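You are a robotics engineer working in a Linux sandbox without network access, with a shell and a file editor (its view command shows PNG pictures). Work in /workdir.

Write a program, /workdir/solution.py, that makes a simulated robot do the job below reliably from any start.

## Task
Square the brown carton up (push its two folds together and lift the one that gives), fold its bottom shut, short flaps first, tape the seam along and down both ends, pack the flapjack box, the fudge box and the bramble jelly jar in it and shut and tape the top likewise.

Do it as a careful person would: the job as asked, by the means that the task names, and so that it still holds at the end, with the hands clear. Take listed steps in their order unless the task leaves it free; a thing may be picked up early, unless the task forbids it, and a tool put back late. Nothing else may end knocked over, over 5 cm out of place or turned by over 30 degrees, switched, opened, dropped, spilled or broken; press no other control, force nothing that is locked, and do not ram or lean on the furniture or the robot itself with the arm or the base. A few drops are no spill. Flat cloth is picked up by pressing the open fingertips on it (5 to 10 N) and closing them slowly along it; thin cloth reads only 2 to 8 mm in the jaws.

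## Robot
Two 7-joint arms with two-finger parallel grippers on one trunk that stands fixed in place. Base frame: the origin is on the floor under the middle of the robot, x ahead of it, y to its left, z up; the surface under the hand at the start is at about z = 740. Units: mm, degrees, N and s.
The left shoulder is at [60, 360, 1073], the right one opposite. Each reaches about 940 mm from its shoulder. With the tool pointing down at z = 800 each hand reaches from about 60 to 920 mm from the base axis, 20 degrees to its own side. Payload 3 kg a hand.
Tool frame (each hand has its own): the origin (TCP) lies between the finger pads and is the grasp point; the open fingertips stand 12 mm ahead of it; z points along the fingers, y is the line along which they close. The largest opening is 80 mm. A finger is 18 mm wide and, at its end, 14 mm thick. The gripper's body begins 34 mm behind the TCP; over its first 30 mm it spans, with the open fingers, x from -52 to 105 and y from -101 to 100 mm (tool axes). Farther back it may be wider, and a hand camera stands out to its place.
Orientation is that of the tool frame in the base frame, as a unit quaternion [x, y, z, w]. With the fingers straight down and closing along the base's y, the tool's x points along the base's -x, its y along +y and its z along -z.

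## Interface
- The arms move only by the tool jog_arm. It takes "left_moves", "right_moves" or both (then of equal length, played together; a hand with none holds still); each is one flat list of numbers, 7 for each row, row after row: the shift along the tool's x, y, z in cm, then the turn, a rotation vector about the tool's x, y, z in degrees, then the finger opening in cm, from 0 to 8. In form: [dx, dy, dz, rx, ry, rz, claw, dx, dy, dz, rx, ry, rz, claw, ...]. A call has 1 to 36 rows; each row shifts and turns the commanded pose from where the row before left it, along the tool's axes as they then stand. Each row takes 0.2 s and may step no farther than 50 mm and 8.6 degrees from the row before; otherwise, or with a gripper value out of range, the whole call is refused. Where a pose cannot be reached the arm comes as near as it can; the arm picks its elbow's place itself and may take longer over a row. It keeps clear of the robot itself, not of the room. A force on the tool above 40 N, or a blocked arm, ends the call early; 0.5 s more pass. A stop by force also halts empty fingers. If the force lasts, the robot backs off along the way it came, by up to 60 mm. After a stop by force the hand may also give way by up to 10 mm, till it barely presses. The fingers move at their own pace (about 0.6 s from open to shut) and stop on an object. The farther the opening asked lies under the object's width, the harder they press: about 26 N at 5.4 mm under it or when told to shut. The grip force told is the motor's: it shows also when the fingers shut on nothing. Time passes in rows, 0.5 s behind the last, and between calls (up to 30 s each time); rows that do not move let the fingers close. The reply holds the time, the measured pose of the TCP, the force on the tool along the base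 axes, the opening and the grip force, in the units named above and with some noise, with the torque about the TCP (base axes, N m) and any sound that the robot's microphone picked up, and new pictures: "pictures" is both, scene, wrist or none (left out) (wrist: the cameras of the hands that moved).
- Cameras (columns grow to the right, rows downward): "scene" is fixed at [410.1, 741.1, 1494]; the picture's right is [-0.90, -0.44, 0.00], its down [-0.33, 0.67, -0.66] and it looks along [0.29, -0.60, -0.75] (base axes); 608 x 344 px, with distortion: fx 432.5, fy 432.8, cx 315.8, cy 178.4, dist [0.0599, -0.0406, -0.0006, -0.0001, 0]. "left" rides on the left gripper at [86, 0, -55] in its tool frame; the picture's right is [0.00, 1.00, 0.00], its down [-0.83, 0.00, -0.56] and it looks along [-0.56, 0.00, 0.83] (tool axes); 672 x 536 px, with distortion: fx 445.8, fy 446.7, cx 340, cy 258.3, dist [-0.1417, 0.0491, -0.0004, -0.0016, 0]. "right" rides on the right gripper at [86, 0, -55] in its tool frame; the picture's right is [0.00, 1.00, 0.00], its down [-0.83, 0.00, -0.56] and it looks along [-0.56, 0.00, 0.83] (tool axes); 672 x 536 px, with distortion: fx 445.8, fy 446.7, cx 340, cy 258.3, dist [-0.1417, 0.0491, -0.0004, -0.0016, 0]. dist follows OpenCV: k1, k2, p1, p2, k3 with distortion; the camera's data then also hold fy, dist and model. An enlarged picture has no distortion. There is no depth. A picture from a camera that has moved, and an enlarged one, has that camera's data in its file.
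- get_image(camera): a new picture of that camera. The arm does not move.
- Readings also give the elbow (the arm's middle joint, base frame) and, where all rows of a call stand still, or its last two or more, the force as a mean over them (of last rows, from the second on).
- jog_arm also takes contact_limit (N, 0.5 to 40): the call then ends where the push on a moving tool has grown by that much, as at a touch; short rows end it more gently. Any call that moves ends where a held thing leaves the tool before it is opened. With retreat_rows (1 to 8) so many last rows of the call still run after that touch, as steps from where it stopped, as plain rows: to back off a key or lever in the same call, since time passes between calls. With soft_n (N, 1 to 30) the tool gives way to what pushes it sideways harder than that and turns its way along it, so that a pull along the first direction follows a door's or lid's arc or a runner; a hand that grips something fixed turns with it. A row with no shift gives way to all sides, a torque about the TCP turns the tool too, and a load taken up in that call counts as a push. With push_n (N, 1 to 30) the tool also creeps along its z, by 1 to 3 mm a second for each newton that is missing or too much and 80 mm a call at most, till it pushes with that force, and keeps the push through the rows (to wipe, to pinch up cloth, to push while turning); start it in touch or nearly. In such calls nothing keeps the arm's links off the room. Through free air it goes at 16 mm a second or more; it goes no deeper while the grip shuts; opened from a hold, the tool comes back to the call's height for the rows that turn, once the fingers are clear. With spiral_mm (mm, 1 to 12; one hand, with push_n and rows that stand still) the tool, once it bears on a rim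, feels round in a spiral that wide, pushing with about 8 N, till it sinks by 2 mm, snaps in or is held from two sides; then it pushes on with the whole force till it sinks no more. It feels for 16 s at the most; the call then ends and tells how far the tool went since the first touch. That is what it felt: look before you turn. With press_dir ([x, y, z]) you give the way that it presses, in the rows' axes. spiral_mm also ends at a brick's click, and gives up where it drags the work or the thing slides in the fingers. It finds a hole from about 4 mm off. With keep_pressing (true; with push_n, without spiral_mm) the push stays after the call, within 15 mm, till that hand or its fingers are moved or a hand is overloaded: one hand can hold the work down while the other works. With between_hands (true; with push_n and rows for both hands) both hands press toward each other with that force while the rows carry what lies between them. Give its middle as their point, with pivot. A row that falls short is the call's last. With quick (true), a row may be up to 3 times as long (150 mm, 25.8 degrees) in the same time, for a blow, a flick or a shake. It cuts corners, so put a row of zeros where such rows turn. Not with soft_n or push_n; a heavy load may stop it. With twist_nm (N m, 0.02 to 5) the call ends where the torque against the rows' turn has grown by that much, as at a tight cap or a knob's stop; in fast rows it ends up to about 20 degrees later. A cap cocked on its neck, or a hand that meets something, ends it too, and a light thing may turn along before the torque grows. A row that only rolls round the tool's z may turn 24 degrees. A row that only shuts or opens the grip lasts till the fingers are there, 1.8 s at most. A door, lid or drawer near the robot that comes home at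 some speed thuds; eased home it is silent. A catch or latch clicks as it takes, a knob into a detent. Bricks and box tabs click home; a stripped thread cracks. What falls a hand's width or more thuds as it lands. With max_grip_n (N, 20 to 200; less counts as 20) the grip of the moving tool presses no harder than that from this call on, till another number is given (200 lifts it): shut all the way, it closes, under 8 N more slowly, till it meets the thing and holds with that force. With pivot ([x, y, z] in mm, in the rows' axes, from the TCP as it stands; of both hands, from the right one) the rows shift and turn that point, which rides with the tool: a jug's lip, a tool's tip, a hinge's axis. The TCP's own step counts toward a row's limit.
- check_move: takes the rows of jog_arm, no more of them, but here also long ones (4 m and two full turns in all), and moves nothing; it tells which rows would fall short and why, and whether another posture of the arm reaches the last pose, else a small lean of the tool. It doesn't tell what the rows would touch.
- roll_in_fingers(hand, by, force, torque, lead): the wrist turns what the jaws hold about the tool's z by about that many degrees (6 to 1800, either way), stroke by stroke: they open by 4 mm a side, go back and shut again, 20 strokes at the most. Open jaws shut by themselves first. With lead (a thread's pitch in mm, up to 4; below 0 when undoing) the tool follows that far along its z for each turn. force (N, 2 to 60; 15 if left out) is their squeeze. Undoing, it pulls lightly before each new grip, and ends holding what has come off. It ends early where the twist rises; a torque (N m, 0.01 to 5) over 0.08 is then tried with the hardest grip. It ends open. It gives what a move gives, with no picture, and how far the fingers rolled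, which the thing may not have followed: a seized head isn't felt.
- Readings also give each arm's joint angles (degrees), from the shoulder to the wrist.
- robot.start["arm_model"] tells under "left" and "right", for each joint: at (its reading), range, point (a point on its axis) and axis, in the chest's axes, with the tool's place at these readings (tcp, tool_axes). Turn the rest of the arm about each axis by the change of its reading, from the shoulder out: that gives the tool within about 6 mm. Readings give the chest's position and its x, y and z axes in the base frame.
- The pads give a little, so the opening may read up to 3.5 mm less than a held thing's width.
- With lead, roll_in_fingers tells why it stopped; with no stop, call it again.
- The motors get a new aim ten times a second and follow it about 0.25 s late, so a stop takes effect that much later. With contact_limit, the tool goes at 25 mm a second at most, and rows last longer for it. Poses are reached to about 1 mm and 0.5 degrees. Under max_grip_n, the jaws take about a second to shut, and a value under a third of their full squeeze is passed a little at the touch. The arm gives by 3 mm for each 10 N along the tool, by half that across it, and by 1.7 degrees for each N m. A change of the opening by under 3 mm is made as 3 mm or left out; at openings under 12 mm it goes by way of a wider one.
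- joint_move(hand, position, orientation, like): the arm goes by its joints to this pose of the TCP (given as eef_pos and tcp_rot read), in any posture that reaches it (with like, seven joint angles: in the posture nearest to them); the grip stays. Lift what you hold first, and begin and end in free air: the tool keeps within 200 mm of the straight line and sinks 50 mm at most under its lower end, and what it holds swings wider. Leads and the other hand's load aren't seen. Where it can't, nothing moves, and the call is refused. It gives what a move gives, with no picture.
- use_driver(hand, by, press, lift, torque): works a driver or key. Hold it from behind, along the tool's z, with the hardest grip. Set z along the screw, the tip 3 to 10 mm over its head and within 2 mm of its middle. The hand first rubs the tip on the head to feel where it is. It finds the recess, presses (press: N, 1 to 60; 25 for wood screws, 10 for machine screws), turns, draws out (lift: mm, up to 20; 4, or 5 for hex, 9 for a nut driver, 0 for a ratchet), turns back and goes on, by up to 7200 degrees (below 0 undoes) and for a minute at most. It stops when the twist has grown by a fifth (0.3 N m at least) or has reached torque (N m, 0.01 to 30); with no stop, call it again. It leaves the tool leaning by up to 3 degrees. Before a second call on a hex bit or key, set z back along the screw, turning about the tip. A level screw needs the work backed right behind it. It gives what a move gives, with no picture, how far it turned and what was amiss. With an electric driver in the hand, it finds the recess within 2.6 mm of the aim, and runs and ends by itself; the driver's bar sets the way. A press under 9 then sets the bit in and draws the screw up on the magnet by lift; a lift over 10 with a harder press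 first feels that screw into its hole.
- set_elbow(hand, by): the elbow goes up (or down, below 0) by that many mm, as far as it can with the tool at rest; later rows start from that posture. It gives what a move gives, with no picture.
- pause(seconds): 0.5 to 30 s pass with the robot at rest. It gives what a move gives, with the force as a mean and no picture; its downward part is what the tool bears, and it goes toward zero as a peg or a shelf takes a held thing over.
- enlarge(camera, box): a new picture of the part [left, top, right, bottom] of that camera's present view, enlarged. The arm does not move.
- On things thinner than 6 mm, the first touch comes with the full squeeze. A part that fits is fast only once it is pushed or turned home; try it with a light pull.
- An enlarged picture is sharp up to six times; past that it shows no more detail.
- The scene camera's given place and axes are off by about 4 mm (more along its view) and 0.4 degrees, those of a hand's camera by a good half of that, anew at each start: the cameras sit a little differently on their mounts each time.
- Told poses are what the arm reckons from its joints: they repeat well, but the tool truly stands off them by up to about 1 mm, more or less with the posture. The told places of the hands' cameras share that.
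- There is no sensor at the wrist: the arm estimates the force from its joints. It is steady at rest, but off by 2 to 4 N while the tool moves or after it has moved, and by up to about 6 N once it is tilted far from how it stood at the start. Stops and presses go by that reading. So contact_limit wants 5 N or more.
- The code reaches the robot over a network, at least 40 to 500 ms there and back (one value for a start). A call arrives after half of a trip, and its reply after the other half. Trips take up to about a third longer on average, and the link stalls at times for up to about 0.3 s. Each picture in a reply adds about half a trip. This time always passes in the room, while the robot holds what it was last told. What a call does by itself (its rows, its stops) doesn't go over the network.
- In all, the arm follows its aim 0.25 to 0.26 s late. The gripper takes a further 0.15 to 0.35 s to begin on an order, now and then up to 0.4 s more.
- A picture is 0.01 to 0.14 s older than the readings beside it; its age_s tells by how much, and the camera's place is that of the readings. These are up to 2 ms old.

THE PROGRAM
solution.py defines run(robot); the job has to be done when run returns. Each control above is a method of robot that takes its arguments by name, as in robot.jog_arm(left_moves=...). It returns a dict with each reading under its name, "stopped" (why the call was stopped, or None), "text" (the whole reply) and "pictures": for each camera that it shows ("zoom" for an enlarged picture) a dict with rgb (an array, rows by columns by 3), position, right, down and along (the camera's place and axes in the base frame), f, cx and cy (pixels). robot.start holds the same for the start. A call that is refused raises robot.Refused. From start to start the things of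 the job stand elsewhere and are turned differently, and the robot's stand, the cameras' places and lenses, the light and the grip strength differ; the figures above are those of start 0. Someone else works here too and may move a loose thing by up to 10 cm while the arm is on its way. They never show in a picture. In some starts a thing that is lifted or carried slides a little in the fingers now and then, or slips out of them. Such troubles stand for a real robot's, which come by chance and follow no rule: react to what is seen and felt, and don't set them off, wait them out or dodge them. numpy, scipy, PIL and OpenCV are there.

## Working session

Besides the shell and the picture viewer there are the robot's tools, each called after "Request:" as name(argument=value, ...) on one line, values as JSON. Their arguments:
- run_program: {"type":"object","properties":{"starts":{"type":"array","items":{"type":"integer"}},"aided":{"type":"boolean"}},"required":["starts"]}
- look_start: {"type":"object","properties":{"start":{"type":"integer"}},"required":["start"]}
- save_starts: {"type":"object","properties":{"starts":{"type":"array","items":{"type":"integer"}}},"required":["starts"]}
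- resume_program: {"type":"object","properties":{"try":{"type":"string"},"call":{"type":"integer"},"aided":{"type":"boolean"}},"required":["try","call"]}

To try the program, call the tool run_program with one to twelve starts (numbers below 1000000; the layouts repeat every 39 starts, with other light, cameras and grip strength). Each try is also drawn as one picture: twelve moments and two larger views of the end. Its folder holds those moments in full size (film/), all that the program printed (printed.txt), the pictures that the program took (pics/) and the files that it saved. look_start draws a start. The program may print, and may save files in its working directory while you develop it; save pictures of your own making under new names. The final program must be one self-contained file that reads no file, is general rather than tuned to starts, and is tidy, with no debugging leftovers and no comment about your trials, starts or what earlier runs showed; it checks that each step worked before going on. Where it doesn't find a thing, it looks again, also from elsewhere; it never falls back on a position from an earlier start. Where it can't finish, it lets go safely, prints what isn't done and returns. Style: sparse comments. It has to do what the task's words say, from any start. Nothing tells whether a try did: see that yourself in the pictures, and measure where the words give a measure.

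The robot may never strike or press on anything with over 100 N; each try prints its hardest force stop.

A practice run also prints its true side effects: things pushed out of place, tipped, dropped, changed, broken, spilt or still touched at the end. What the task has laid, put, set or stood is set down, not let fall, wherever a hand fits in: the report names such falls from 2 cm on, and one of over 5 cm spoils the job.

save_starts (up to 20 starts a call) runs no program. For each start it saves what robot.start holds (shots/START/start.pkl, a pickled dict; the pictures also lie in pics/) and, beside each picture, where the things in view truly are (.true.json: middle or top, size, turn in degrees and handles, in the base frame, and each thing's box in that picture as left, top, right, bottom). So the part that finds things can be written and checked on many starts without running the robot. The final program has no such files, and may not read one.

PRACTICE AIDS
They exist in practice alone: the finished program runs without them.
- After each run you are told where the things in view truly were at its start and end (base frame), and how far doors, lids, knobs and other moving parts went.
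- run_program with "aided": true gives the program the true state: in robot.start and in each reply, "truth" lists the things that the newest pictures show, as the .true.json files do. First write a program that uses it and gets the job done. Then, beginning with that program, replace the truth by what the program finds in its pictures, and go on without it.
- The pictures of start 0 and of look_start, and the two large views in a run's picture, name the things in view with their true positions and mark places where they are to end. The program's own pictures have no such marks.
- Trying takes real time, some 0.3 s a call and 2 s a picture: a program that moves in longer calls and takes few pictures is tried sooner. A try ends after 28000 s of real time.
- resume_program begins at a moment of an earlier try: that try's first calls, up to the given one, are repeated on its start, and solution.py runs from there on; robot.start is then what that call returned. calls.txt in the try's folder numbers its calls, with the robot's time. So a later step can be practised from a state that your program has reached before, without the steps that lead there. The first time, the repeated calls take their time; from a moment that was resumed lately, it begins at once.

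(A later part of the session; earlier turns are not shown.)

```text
truly, parts that move: brown carton back bottom flap turns from 90 (shut) to 0 (open) degrees: 0 at the start, -105.5 to 90.3 on the way, 90 at the end; brown carton right bottom flap turns from 90 (shut) to 0 (open) degrees: -0 at the start, -0 to 112.5 on the way, 89.7 at the end; brown carton back wall turns from 90 (shut) to 0 (open) degrees: 178 at the start, 47 to 178 on the way, 90.1 at the end; brown carton front bottom flap turns from 90 (shut) to 0 (open) degrees: 0 at the start, -105.8 to 90.3 on the way, 90 at the end; brown carton left bottom flap turns from 90 (shut) to 0 (open) degrees: 0 at the start, 0 to 110.3 on the way, 89.7 at the end; brown carton back top flap turns from 90 (shut) to 0 (open) degrees: 0 at the start, -103.8 to 89.8 on the way, 89.7 at the end; brown carton left wall turns from 90 (shut) to 0 (open) degrees: 2 at the start, 2 to 133 on the way, 89.9 at the end; brown carton left top flap turns from 90 (shut) to 0 (open) degrees: 0 at the start, 0 to 109.2 on the way, 89.7 at the end

start 204: the program ran to its end; ended at 692 s after 311 calls; force stops 0; side effects: none; picture: runs/061_start204/film.png
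truly, at the start (base frame, mm): brown carton middle [682.0, 126.0, 754.0], turned -90.0 degrees; flapjack box middle [705.0, 433.0, 771.0], turned 158.0 degrees; brown carton inside top [637.0, 126.0, 835.0], turned -90.0 degrees; fudge box middle [578.0, 432.0, 769.0], turned -69.0 degrees; bramble jelly jar middle [727.0, 306.0, 783.0], turned 35.0 degrees; brown carton back wall middle [682.0, -34.0, 763.0], turned to 178.0 degrees (shut 90.0, open 0.0); brown carton back top flap middle [773.0, -34.0, 763.0], turned to 0.0 degrees (shut 90.0, open 0.0); brown carton back bottom flap middle [591.0, -34.0, 763.0], turned to 0.0 degrees (shut 90.0, open 0.0); packing board middle [682.0, 26.0, 746.0], turned -90.0 degrees; brown carton left bottom flap middle [595.0, 161.0, 760.0], turned to 0.0 degrees (shut 90.0, open 0.0); brown carton front top flap middle [773.0, 126.0, 754.0], turned to 0.0 degrees (shut 90.0, open 0.0); brown carton left wall middle [682.0, 161.0, 760.0], turned to 2.0 degrees (shut 90.0, open 0.0); brown carton front bottom flap middle [591.0, 126.0, 754.0], turned to 0.0 degrees (shut 90.0, open 0.0); blue tape gun middle [685.0, -277.0, 781.0], turned 5.0 degrees; brown carton left top flap middle [770.0, 161.0, 760.0], turned to 0.0 degrees (shut 90.0, open 0.0); orange middle [381.0, 728.0, 832.0], turned -86.0 degrees
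truly, at the end (base frame, mm): brown carton middle [595.0, 115.0, 804.0], turned -12.0 degrees; brown carton back top flap middle [569.0, -5.0, 855.0], turned to 89.9 degrees (shut 90.0, open 0.0); brown carton back wall middle [561.0, -45.0, 804.0], turned to 90.2 degrees (shut 90.0, open 0.0); brown carton left top flap middle [503.0, 51.0, 851.0], turned to 89.7 degrees (shut 90.0, open 0.0); apple middle [448.0, 754.0, 827.0], turned -160.0 degrees; blue tape gun middle [687.0, -274.0, 781.0], turned 5.0 degrees; brown carton right top flap middle [652.0, 19.0, 851.0], turned to 89.7 degrees (shut 90.0, open 0.0); brown carton left wall middle [464.0, 60.0, 804.0], turned to 89.8 degrees (shut 90.0, open 0.0); fruit bowl middle [400.0, 789.0, 817.0], turned 180.0 degrees; brown carton front top flap middle [587.0, 75.0, 855.0], turned to 90.0 degrees (shut 90.0, open 0.0); brown carton back bottom flap middle [569.0, -5.0, 754.0], turned to 90.0 degrees (shut 90.0, open 0.0); pear middle [455.0, 826.0, 847.0], turned -173.0 degrees
truly, parts that move: brown carton back wall turns from 90 (shut) to 0 (open) degrees: 178 at the start, 47.2 to 178 on the way, 90.2 at the end; brown carton back top flap turns from 90 (shut) to 0 (open) degrees: 0 at the start, -102.9 to 90 on the way, 89.9 at the end; brown carton back bottom flap turns from 90 (shut) to 0 (open) degrees: 0 at the start, -105.6 to 90.9 on the way, 90 at the end; brown carton left bottom flap turns from 90 (shut) to 0 (open) degrees: 0 at the start, 0 to 111.1 on the way, 89.7 at the end; brown carton front top flap turns from 90 (shut) to 0 (open) degrees: 0 at the start, -104.5 to 90 on the way, 90 at the end; brown carton left wall turns from 90 (shut) to 0 (open) degrees: 2 at the start, 2 to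 132.8 on the way, 89.8 at the end; brown carton front bottom flap turns from 90 (shut) to 0 (open) degrees: 0 at the start, -106.2 to 90.3 on the way, 90 at the end; brown carton left top flap turns from 90 (shut) to 0 (open) degrees: 0 at the start, 0 to 109.4 on the way, 89.7 at the end

start 205: the program ran to its end; ended at 687 s after 331 calls; force stops 0; side effects: none; picture: runs/061_start205/film.png
truly, at the start (base frame, mm): brown carton middle [722.0, 146.0, 754.0], turned -90.0 degrees; flapjack box middle [712.0, 400.0, 772.0], turned 106.0 degrees; brown carton inside top [677.0, 146.0, 835.0], turned -90.0 degrees; fudge box middle [589.0, 322.0, 770.0], turned 131.0 degrees; bramble jelly jar middle [813.0, 306.0, 783.0], turned 58.0 degrees; brown carton left bottom flap middle [635.0, 182.0, 760.0], turned to 0.0 degrees (shut 90.0, open 0.0); brown carton back bottom flap middle [630.0, -13.0, 763.0], turned to 0.0 degrees (shut 90.0, open 0.0); brown carton front bottom flap middle [631.0, 147.0, 754.0], turned to 0.0 degrees (shut 90.0, open 0.0); brown carton right bottom flap middle [634.0, -48.0, 757.0], turned to -0.0 degrees (shut 90.0, open 0.0); brown carton left wall middle [722.0, 181.0, 760.0], turned to 2.0 degrees (shut 90.0, open 0.0)
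truly, at the end (base frame, mm): brown carton middle [662.0, 135.0, 804.0], turned -19.0 degrees; apple middle [424.0, 774.0, 891.0], turned -2.0 degrees; orange middle [430.0, 728.0, 832.0], turned -86.0 degrees; mandarin middle [489.0, 779.0, 878.0], turned 160.0 degrees; apple middle [498.0, 754.0, 827.0], turned -160.0 degrees; plum middle [461.0, 824.0, 880.0], turned -126.0 degrees; brown carton back top flap middle [628.0, 16.0, 855.0], turned to 89.9 degrees (shut 90.0, open 0.0); apple middle [389.0, 790.0, 829.0], turned 50.0 degrees; brown carton back wall middle [615.0, -22.0, 804.0], turned to 92.3 degrees (shut 90.0, open 0.0); fruit bowl middle [450.0, 789.0, 817.0], turned -180.0 degrees; lemon middle [449.0, 786.0, 807.0], turned 53.0 degrees; brown carton left top flap middle [567.0, 82.0, 851.0], turned to 89.7 degrees (shut 90.0, open 0.0); pear middle [504.0, 826.0, 847.0], turned -173.0 degrees; blue tape gun middle [727.0, -252.0, 781.0], turned 5.0 degrees; banana middle [377.0, 868.0, 859.0], turned -115.0 degrees
truly, parts that move: brown carton left bottom flap turns from 90 (shut) to 0 (open) degrees: 0 at the start, 0 to 110 on the way, 89.7 at the end; brown carton back bottom flap turns from 90 (shut) to 0 (open) degrees: 0 at the start, -105.7 to 90.7 on the way, 90 at the end; brown carton front bottom flap turns from 90 (shut) to 0 (open) degrees: 0 at the start, -105.8 to 90.3 on the way, 90 at the end; brown carton right bottom flap turns from 90 (shut) to 0 (open) degrees: -0 at the start, -0 to 111.5 on the way, 89.7 at the end; brown carton left wall turns from 90 (shut) to 0 (open) degrees: 2 at the start, 2 to 133.2 on the way, 87.7 at the end; brown carton back wall turns from 90 (shut) to 0 (open) degrees: 178 at the start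, 46.8 to 178 on the way, 92.3 at the end; brown carton left top flap turns from 90 (shut) to 0 (open) degrees: 0 at the start, 0 to 107.9 on the way, 89.7 at the end; brown carton front top flap turns from 90 (shut) to 0 (open) degrees: 0 at the start, -103 to 89.9 on the way, 89.9 at the end

start 206: the program ran to its end; ended at 770 s after 315 calls; force stops 0; side effects: none; picture: runs/061_start206/film.png
truly, at the start (base frame, mm): brown carton middle [622.0, 102.0, 754.0], turned -90.0 degrees; flapjack box middle [532.0, 376.0, 772.0], turned 178.0 degrees; brown carton inside top [577.0, 102.0, 835.0], turned -90.0 degrees; fudge box middle [526.0, 274.0, 770.0], turned 31.0 degrees; bramble jelly jar middle [686.0, 319.0, 783.0], turned -177.0 degrees; brown carton back wall middle [622.0, -58.0, 763.0], turned to 178.0 degrees (shut 90.0, open 0.0); brown carton back bottom flap middle [531.0, -58.0, 763.0], turned to 0.0 degrees (shut 90.0, open 0.0); packing board middle [622.0, 2.0, 746.0], turned -90.0 degrees; brown carton front bottom flap middle [531.0, 102.0, 754.0], turned to 0.0 degrees (shut 90.0, open 0.0); brown carton back top flap middle [713.0, -58.0, 763.0], turned to 0.0 degrees (shut 90.0, open 0.0); brown carton left bottom flap middle [534.0, 137.0, 760.0], turned to 0.0 degrees (shut 90.0, open 0.0); brown carton left wall middle [622.0, 137.0, 760.0], turned to 2.0 degrees (shut 90.0, open 0.0); brown carton front top flap middle [713.0, 102.0, 754.0], turned to 0.0 degrees (shut 90.0, open 0.0); brown carton left top flap middle [709.0, 137.0, 760.0], turned to 0.0 degrees (shut 90.0, open 0.0); blue tape gun middle [626.0, -301.0, 781.0], turned 5.0 degrees
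truly, at the end (base frame, mm): brown carton middle [620.0, 86.0, 804.0], turned -23.0 degrees; brown carton back top flap middle [571.0, -27.0, 855.0], turned to 89.9 degrees (shut 90.0, open 0.0); brown carton back wall middle [555.0, -64.0, 804.0], turned to 90.2 degrees (shut 90.0, open 0.0); brown carton left top flap middle [518.0, 41.0, 851.0], turned to 89.7 degrees (shut 90.0, open 0.0); blue tape gun middle [628.0, -297.0, 781.0], turned 6.0 degrees; brown carton right top flap middle [658.0, -19.0, 851.0], turned to 89.7 degrees (shut 90.0, open 0.0); brown carton front top flap middle [604.0, 49.0, 855.0], turned to 90.0 degrees (shut 90.0, open 0.0); brown carton left wall middle [480.0, 57.0, 804.0], turned to 89.8 degrees (shut 90.0, open 0.0); brown carton back bottom flap middle [571.0, -27.0, 754.0], turned to 90.0 degrees (shut 90.0, open 0.0); brown carton right wall middle [695.0, -35.0, 804.0], turned to 89.8 degrees (shut 90.0, open 0.0); brown carton left bottom flap middle [518.0, 41.0, 757.0], turned to 89.7 degrees (shut 90.0, open 0.0)
truly, parts that move: brown carton back wall turns from 90 (shut) to 0 (open) degrees: 178 at the start, 47 to 178 on the way, 90.2 at the end; brown carton back bottom flap turns from 90 (shut) to 0 (open) degrees: 0 at the start, -105.9 to 90.3 on the way, 90 at the end; brown carton front bottom flap turns from 90 (shut) to 0 (open) degrees: 0 at the start, -105.5 to 90.3 on the way, 90 at the end; brown carton back top flap turns from 90 (shut) to 0 (open) degrees: 0 at the start, -103.6 to 90 on the way, 89.9 at the end; brown carton left bottom flap turns from 90 (shut) to 0 (open) degrees: 0 at the start, 0 to 109 on the way, 89.7 at the end; brown carton left wall turns from 90 (shut) to 0 (open) degrees: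 2 at the start, 2 to 133 on the way, 89.8 at the end; brown carton front top flap turns from 90 (shut) to 0 (open) degrees: 0 at the start, -103.7 to 90 on the way, 90 at the end; brown carton left top flap turns from 90 (shut) to 0 (open) degrees: 0 at the start, 0 to 109.4 on the way, 89.7 at the end

start 207: the program ran to its end; ended at 715 s after 328 calls; force stops 0; side effects: none; picture: runs/061_start207/film.png
truly, at the start (base frame, mm): brown carton middle [595.0, 105.0, 754.0], turned -87.0 degrees; flapjack box middle [697.0, 323.0, 772.0], turned -5.0 degrees; brown carton inside top [551.0, 103.0, 835.0], turned -87.0 degrees; fudge box middle [443.0, 435.0, 770.0], turned 167.0 degrees; bramble jelly jar middle [721.0, 424.0, 783.0], turned -78.0 degrees; brown carton back wall middle [603.0, -55.0, 763.0], turned to 178.0 degrees (shut 90.0, open 0.0); brown carton back top flap middle [694.0, -50.0, 763.0], turned to 0.0 degrees (shut 90.0, open 0.0); brown carton back bottom flap middle [512.0, -59.0, 763.0], turned to 0.0 degrees (shut 90.0, open 0.0); packing board middle [577.0, 44.0, 746.0], turned -90.0 degrees; brown carton front top flap middle [686.0, 110.0, 754.0], turned to 0.0 degrees (shut 90.0, open 0.0); brown carton left wall middle [594.0, 140.0, 760.0], turned to 2.0 degrees (shut 90.0, open 0.0); brown carton left top flap middle [681.0, 144.0, 760.0], turned to 0.0 degrees (shut 90.0, open 0.0); blue tape gun middle [580.0, -259.0, 781.0], turned 5.0 degrees; brown carton front bottom flap middle [504.0, 101.0, 754.0], turned to 0.0 degrees (shut 90.0, open 0.0); brown carton left bottom flap middle [506.0, 136.0, 760.0], turned to 0.0 degrees (shut 90.0, open 0.0); carton leaflet middle [877.0, 217.0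, 873.0], turned -91.0 degrees
truly, at the end (base frame, mm): brown carton middle [536.0, 136.0, 804.0], turned -13.0 degrees; brown carton back top flap middle [510.0, 16.0, 856.0], turned to 89.1 degrees (shut 90.0, open 0.0); brown carton back wall middle [501.0, -23.0, 804.0], turned to 90.2 degrees (shut 90.0, open 0.0); blue tape gun middle [580.0, -256.0, 781.0], turned 5.0 degrees; brown carton left top flap middle [444.0, 73.0, 851.0], turned to 89.7 degrees (shut 90.0, open 0.0); brown carton right top flap middle [593.0, 40.0, 851.0], turned to 89.7 degrees (shut 90.0, open 0.0); brown carton front top flap middle [527.0, 97.0, 856.0], turned to 89.2 degrees (shut 90.0, open 0.0); brown carton left wall middle [405.0, 82.0, 804.0], turned to 89.8 degrees (shut 90.0, open 0.0); brown carton right wall middle [633.0, 31.0, 804.0], turned to 89.8 degrees (shut 90.0, open 0.0)
truly, parts that move: brown carton back wall turns from 90 (shut) to 0 (open) degrees: 178 at the start, 47.1 to 178 on the way, 90.2 at the end; brown carton back top flap turns from 90 (shut) to 0 (open) degrees: 0 at the start, -104.2 to 89.2 on the way, 89.1 at the end; brown carton back bottom flap turns from 90 (shut) to 0 (open) degrees: 0 at the start, -106.5 to 90.9 on the way, 90 at the end; brown carton front top flap turns from 90 (shut) to 0 (open) degrees: 0 at the start, -104.2 to 89.3 on the way, 89.2 at the end; brown carton left wall turns from 90 (shut) to 0 (open) degrees: 2 at the start, 2 to 132.9 on the way, 89.8 at the end; brown carton left top flap turns from 90 (shut) to 0 (open) degrees: 0 at the start, 0 to 109.7 on the way, 89.7 at the end; brown carton front bottom flap turns from 90 (shut) to 0 (open) degrees: 0 at the start, -107 to 90.3 on the way, 90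 at the end; brown carton left bottom flap turns from 90 (shut) to 0 (open) degrees: 0 at the start, 0 to 111.3 on the way, 89.7 at the end

start 208: the program ran to its end; ended at 807 s after 343 calls; force stops 0; side effects: none; picture: runs/061_start208/film.png
truly, at the start (base frame, mm): brown carton middle [679.0, 151.0, 754.0], turned -90.0 degrees; flapjack box middle [609.0, 433.0, 772.0], turned 30.0 degrees; brown carton inside top [634.0, 151.0, 835.0], turned -90.0 degrees; fudge box middle [561.0, 316.0, 770.0], turned -77.0 degrees; bramble jelly jar middle [809.0, 404.0, 783.0], turned 106.0 degrees; brown carton back bottom flap middle [588.0, -10.0, 763.0], turned to 0.0 degrees (shut 90.0, open 0.0); brown carton back wall middle [680.0, -9.0, 763.0], turned to 178.0 degrees (shut 90.0, open 0.0); brown carton right bottom flap middle [593.0, -45.0, 757.0], turned to -0.0 degrees (shut 90.0, open 0.0); packing board middle [679.0, 51.0, 746.0], turned -90.0 degrees; brown carton back top flap middle [771.0, -8.0, 763.0], turned to 0.0 degrees (shut 90.0, open 0.0); brown carton front bottom flap middle [587.0, 150.0, 754.0], turned to 0.0 degrees (shut 90.0, open 0.0); brown carton left bottom flap middle [591.0, 185.0, 760.0], turned to 0.0 degrees (shut 90.0, open 0.0); brown carton left wall middle [678.0, 186.0, 760.0], turned to 2.0 degrees (shut 90.0, open 0.0); brown carton front top flap middle [770.0, 151.0, 754.0], turned to 0.0 degrees (shut 90.0, open 0.0); blue tape gun middle [685.0, -252.0, 781.0], turned 5.0 degrees; brown carton left top flap middle [766.0, 187.0, 760.0], turned to 0.0 degrees (shut 90.0, open 0.0)
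truly, at the end (base frame, mm): brown carton middle [619.0, 137.0, 804.0], turned -19.0 degrees; brown carton back top flap middle [584.0, 19.0, 855.0], turned to 90.1 degrees (shut 90.0, open 0.0); brown carton back wall middle [571.0, -19.0, 804.0], turned to 92.2 degrees (shut 90.0, open 0.0); brown carton left top flap middle [524.0, 85.0, 851.0], turned to 89.8 degrees (shut 90.0, open 0.0); blue tape gun middle [687.0, -249.0, 781.0], turned 6.0 degrees; brown carton right top flap middle [667.0, 33.0, 851.0], turned to 89.8 degrees (shut 90.0, open 0.0); brown carton left wall middle [485.0, 97.0, 804.0], turned to 87.8 degrees (shut 90.0, open 0.0); brown carton front top flap middle [606.0, 99.0, 855.0], turned to 90.1 degrees (shut 90.0, open 0.0); brown carton back bottom flap middle [584.0, 19.0, 754.0], turned to 90.0 degrees (shut 90.0, open 0.0)
truly, parts that move: brown carton back bottom flap turns from 90 (shut) to 0 (open) degrees: 0 at the start, -105.6 to 90.7 on the way, 90 at the end; brown carton back wall turns from 90 (shut) to 0 (open) degrees: 178 at the start, 47 to 178 on the way, 92.2 at the end; brown carton right bottom flap turns from 90 (shut) to 0 (open) degrees: -0 at the start, -0 to 113.6 on the way, 89.7 at the end; brown carton back top flap turns from 90 (shut) to 0 (open) degrees: 0 at the start, -103.5 to 90.2 on the way, 90.1 at the end; brown carton front bottom flap turns from 90 (shut) to 0 (open) degrees: 0 at the start, -106.7 to 90.3 on the way, 90 at the end; brown carton left bottom flap turns from 90 (shut) to 0 (open) degrees: 0 at the start, 0 to 110.6 on the way, 89.7 at the end; brown carton left wall turns from 90 (shut) to 0 (open) degrees: 2 at the start, 2 to 133 on the way, 87.8 at the end; brown carton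 front top flap turns from 90 (shut) to 0 (open) degrees: 0 at the start, -101.4 to 90.2 on the way, 90.1 at the end

start 209: the program ran to its end; ended at 874 s after 383 calls; force stops 0; side effects: none; picture: runs/061_start209/film.png
truly, at the start (base frame, mm): brown carton middle [589.0, -364.0, 754.0], turned -135.0 degrees; flapjack box middle [785.0, -196.0, 772.0], turned 51.0 degrees; brown carton inside top [557.0, -333.0, 835.0], turned -135.0 degrees; fudge box middle [628.0, -119.0, 770.0], turned 63.0 degrees; bramble jelly jar middle [850.0, -305.0, 783.0], turned 168.0 degrees; brown carton back bottom flap middle [411.0, -412.0, 763.0], turned to 0.0 degrees (shut 90.0, open 0.0); brown carton right bottom flap middle [389.0, -440.0, 757.0], turned to -0.0 degrees (shut 90.0, open 0.0); brown carton back wall middle [475.0, -477.0, 763.0], turned to 178.0 degrees (shut 90.0, open 0.0); blue tape gun middle [305.0, -651.0, 781.0], turned -40.0 degrees; packing board middle [518.0, -435.0, 746.0], turned -135.0 degrees; brown carton back top flap middle [540.0, -542.0, 763.0], turned to 0.0 degrees (shut 90.0, open 0.0); brown carton left bottom flap middle [552.0, -277.0, 760.0], turned to 0.0 degrees (shut 90.0, open 0.0); brown carton front bottom flap middle [524.0, -299.0, 754.0], turned to 0.0 degrees (shut 90.0, open 0.0); brown carton left wall middle [614.0, -340.0, 760.0], turned to 2.0 degrees (shut 90.0, open 0.0)
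truly, at the end (base frame, mm): brown carton middle [545.0, -185.0, 804.0], turned -2.0 degrees; blue tape gun middle [306.0, -648.0, 781.0], turned -40.0 degrees
truly, parts that move: brown carton back bottom flap turns from 90 (shut) to 0 (open) degrees: 0 at the start, -106 to 90.8 on the way, 90 at the end; brown carton right bottom flap turns from 90 (shut) to 0 (open) degrees: -0 at the start, -0 to 109.9 on the way, 89.7 at the end; brown carton back wall turns from 90 (shut) to 0 (open) degrees: 178 at the start, 47.2 to 178 on the way, 90.4 at the end; brown carton back top flap turns from 90 (shut) to 0 (open) degrees: 0 at the start, -104.1 to 89.9 on the way, 89.7 at the end; brown carton left bottom flap turns from 90 (shut) to 0 (open) degrees: 0 at the start, 0 to 111.5 on the way, 89.7 at the end; brown carton front bottom flap turns from 90 (shut) to 0 (open) degrees: 0 at the start, -104.8 to 90.3 on the way, 90 at the end; brown carton left wall turns from 90 (shut) to 0 (open) degrees: 2 at the start, 2 to 132.8 on the way, 89.6 at the end; brown carton left top flap turns from 90 (shut) to 0 (open) degrees: 0 at the start, 0 to 105.9 on the way, 89.7 at the end

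start 210: the program ran to its end; ended at 726 s after 311 calls; force stops 0; side effects: none; picture: runs/061_start210/film.png
truly, at the start (base frame, mm): brown carton middle [630.0, 139.0, 754.0], turned -90.0 degrees; flapjack box middle [610.0, 390.0, 772.0], turned -113.0 degrees; brown carton inside top [585.0, 139.0, 835.0], turned -90.0 degrees; fudge box middle [500.0, 306.0, 770.0], turned 67.0 degrees; bramble jelly jar middle [720.0, 428.0, 783.0], turned 38.0 degrees; brown carton back bottom flap middle [538.0, -21.0, 763.0], turned to 0.0 degrees (shut 90.0, open 0.0); brown carton back wall middle [629.0, -21.0, 763.0], turned to 178.0 degrees (shut 90.0, open 0.0); packing board middle [629.0, 39.0, 746.0], turned -90.0 degrees; brown carton front bottom flap middle [538.0, 139.0, 754.0], turned to 0.0 degrees (shut 90.0, open 0.0); brown carton back top flap middle [720.0, -22.0, 763.0], turned to 0.0 degrees (shut 90.0, open 0.0); brown carton left bottom flap middle [543.0, 174.0, 760.0], turned to 0.0 degrees (shut 90.0, open 0.0); brown carton left wall middle [630.0, 174.0, 760.0], turned to 2.0 degrees (shut 90.0, open 0.0); brown carton front top flap middle [721.0, 138.0, 754.0], turned to 0.0 degrees (shut 90.0, open 0.0); brown carton left top flap middle [717.0, 173.0, 760.0], turned to 0.0 degrees (shut 90.0, open 0.0); blue tape gun middle [631.0, -264.0, 781.0], turned 5.0 degrees; orange middle [331.0, 728.0, 832.0], turned -86.0 degrees
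truly, at the end (base frame, mm): brown carton middle [595.0, 124.0, 804.0], turned -18.0 degrees; brown carton back top flap middle [557.0, 7.0, 855.0], turned to 89.9 degrees (shut 90.0, open 0.0); brown carton back wall middle [545.0, -32.0, 804.0], turned to 90.4 degrees (shut 90.0, open 0.0); blue tape gun middle [632.0, -261.0, 781.0], turned 5.0 degrees; mandarin middle [389.0, 778.0, 878.0], turned 160.0 degrees; brown carton left top flap middle [497.0, 70.0, 851.0], turned to 89.7 degrees (shut 90.0, open 0.0); orange middle [331.0, 728.0, 832.0], turned -86.0 degrees; apple middle [324.0, 774.0, 891.0], turned -2.0 degrees; apple middle [398.0, 754.0, 827.0], turned -160.0 degrees; brown carton right top flap middle [642.0, 22.0, 851.0], turned to 89.7 degrees (shut 90.0, open 0.0); brown carton front top flap middle [582.0, 85.0, 855.0], turned to 89.9 degrees (shut 90.0, open 0.0); brown carton left wall middle [458.0, 82.0, 804.0], turned to 89.6 degrees (shut 90.0, open 0.0); brown carton back bottom flap middle [557.0, 7.0, 754.0], turned to 90.0 degrees (shut 90.0, open 0.0); fruit bowl middle [350.0, 789.0, 817.0], turned 180.0 degrees; brown carton right wall middle [681.0, 10.0, 804.0], turned to 89.6 degrees (shut 90.0, open 0.0); pear middle [405.0, 826.0, 847.0], turned -173.0 degrees
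truly, parts that move: brown carton back bottom flap turns from 90 (shut) to 0 (open) degrees: 0 at the start, -106 to 91.1 on the way, 90 at the end; brown carton back wall turns from 90 (shut) to 0 (open) degrees: 178 at the start, 46.4 to 178 on the way, 90.4 at the end; brown carton front bottom flap turns from 90 (shut) to 0 (open) degrees: 0 at the start, -107.4 to 90.3 on the way, 90 at the end; brown carton back top flap turns from 90 (shut) to 0 (open) degrees: 0 at the start, -103.4 to 90 on the way, 89.9 at the end; brown carton left bottom flap turns from 90 (shut) to 0 (open) degrees: 0 at the start, 0 to 109.8 on the way, 89.7 at the end; brown carton left wall turns from 90 (shut) to 0 (open) degrees: 2 at the start, 2 to 133.6 on the way, 89.6 at the end; brown carton front top flap turns from 90 (shut) to 0 (open) degrees: 0 at the start, -100.9 to 89.9 on the way, 89.9 at the end; brown carton left top flap turns from 90 (shut) to 0 (open) degrees: 0 at the start, 0 to 110.5 on the way, 89.7 at the end

start 211: the program ran to its end; ended at 335 s after 145 calls; force stops 2, the hardest at 52 N; side effects: none; picture: runs/061_start211/film.png
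truly, at the start (base frame, mm): brown carton middle [730.0, 102.0, 754.0], turned -90.0 degrees; flapjack box middle [738.0, 379.0, 772.0], turned -61.0 degrees; brown carton inside top [685.0, 102.0, 835.0], turned -90.0 degrees; fudge box middle [615.0, 344.0, 770.0], turned -106.0 degrees; bramble jelly jar middle [797.0, 263.0, 783.0], turned -31.0 degrees; brown carton back bottom flap middle [640.0, -58.0, 763.0], turned to 0.0 degrees (shut 90.0, open 0.0); brown carton back wall middle [731.0, -58.0, 763.0], turned to 178.0 degrees (shut 90.0, open 0.0); packing board middle [731.0, 2.0, 746.0], turned -90.0 degrees; brown carton front bottom flap middle [639.0, 102.0, 754.0], turned to 0.0 degrees (shut 90.0, open 0.0); brown carton back top flap middle [822.0, -57.0, 763.0], turned to 0.0 degrees (shut 90.0, open 0.0); brown carton left bottom flap middle [642.0, 137.0, 760.0], turned to 0.0 degrees (shut 90.0, open 0.0); brown carton left wall middle [730.0, 137.0, 760.0], turned to 2.0 degrees (shut 90.0, open 0.0); brown carton front top flap middle [821.0, 103.0, 754.0], turned to 0.0 degrees (shut 90.0, open 0.0); brown carton left top flap middle [817.0, 138.0, 760.0], turned to 0.0 degrees (shut 90.0, open 0.0); blue tape gun middle [736.0, -301.0, 781.0], turned 5.0 degrees
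truly, at the end (base frame, mm): brown carton middle [656.0, 84.0, 883.0], turned 164.0 degrees; flapjack box middle [738.0, 379.0, 772.0], turned -61.0 degrees; brown carton inside top [633.0, 6.0, 928.0], turned 164.0 degrees; fudge box middle [615.0, 343.0, 770.0], turned -106.0 degrees; bramble jelly jar middle [797.0, 263.0, 783.0], turned -31.0 degrees; brown carton back wall middle [604.0, -71.0, 883.0], turned to 92.4 degrees (shut 90.0, open 0.0); brown carton back bottom flap middle [615.0, -32.0, 934.0], turned to 90.2 degrees (shut 90.0, open 0.0); brown carton right bottom flap middle [556.0, 27.0, 930.0], turned to 89.9 degrees (shut 90.0, open 0.0); brown carton right wall middle [518.0, 39.0, 883.0], turned to 87.6 degrees (shut 90.0, open 0.0); brown carton back top flap middle [604.0, -71.0, 792.0], turned to 0.6 degrees (shut 90.0, open 0.0); brown carton left bottom flap middle [703.0, -13.0, 930.0], turned to 89.9 degrees (shut 90.0, open 0.0); brown carton front bottom flap middle [644.0, 45.0, 934.0], turned to 90.2 degrees (shut 90.0, open 0.0); brown carton left wall middle [742.0, -26.0, 883.0], turned to 87.6 degrees (shut 90.0, open 0.0); brown carton right top flap middle [518.0, 39.0, 796.0], turned to 0.2 degrees (shut 90.0, open 0.0); blue tape gun middle [734.0, -302.0, 781.0], turned 5.0 degrees
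truly, parts that move: brown carton back bottom flap turns from 90 (shut) to 0 (open) degrees: 0 at the start, -105.5 to 90.7 on the way, 90.2 at the end; brown carton back wall turns from 90 (shut) to 0 (open) degrees: 178 at the start, 46.9 to 178 on the way, 92.4 at the end; brown carton front bottom flap turns from 90 (shut) to 0 (open) degrees: 0 at the start, -105.8 to 90.3 on the way, 90.2 at the end; brown carton back top flap turns from 90 (shut) to 0 (open) degrees: 0 at the start, 0 to 1.1 on the way, 0.6 at the end; brown carton left bottom flap turns from 90 (shut) to 0 (open) degrees: 0 at the start, 0 to 107.8 on the way, 89.9 at the end; brown carton left wall turns from 90 (shut) to 0 (open) degrees: 2 at the start, 2 to 133.1 on the way, 87.6 at the end; brown carton front top flap turns from 90 (shut) to 0 (open) degrees: 0 at the start, -0.4 to 1.1 on the way, 0.7 at the end; brown carton left top flap turns from 90 (shut) to 0 (open) degrees: 0 at the start, 0 to 0 on the way, 0 at the end
Stopped: a move was stopped in row 4 (right hand): the force on the tool passed its limit at 52 N (the readings are from after the stop). Not done: tape the bottom, turn the carton over, pack the flapjack box, pack the fudge box, pack the bramble jelly jar, fold the top shut, tape the top.
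```

```bash
cd /workdir; tail -32 runs/061_start211/calls.txt | cut -c1-260; ls runs/061_start211/pics | tail -20; for n in 200 201 202 203 204 205 206 207 208 209 210; do wc -c runs/061_start$n/printed.txt; done
```

```text
112 260.1 s get_image
113 261.1 s jog_arm
114 263.5 s jog_arm
115 265.4 s jog_arm
116 267.0 s jog_arm
117 268.5 s jog_arm
118 273.3 s jog_arm
119 276.0 s jog_arm
120 280.8 s jog_arm
121 281.9 s jog_arm
122 287.7 s jog_arm
123 293.0 s jog_arm
124 294.3 s jog_arm
125 295.7 s jog_arm
126 299.0 s jog_arm
127 300.1 s jog_arm
128 301.6 s jog_arm
129 303.2 s jog_arm
130 306.3 s joint_move
131 310.2 s joint_move
132 312.5 s jog_arm
133 314.0 s jog_arm
134 314.7 s jog_arm
135 315.9 s jog_arm
136 318.8 s jog_arm
137 320.2 s jog_arm
138 322.3 s jog_arm
139 323.8 s jog_arm
140 324.8 s jog_arm
141 329.8 s jog_arm
142 333.0 s joint_move
143 335.1 s jog_arm
093_left.json
093_left.png
096_right.json
096_right.png
099_left.json
099_left.png
100_right.json
100_right.png
113_left.json
113_left.png
115_right.json
115_right.png
121_right.json
121_right.png
125_right.json
125_right.png
136_left.json
136_left.png
137_left.json
137_left.png
0 runs/061_start200/printed.txt
0 runs/061_start201/printed.txt
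0 runs/061_start202/printed.txt
0 runs/061_start203/printed.txt
0 runs/061_start204/printed.txt
0 runs/061_start205/printed.txt
0 runs/061_start206/printed.txt
0 runs/061_start207/printed.txt
0 runs/061_start208/printed.txt
0 runs/061_start209/printed.txt
0 runs/061_start210/printed.txt
```

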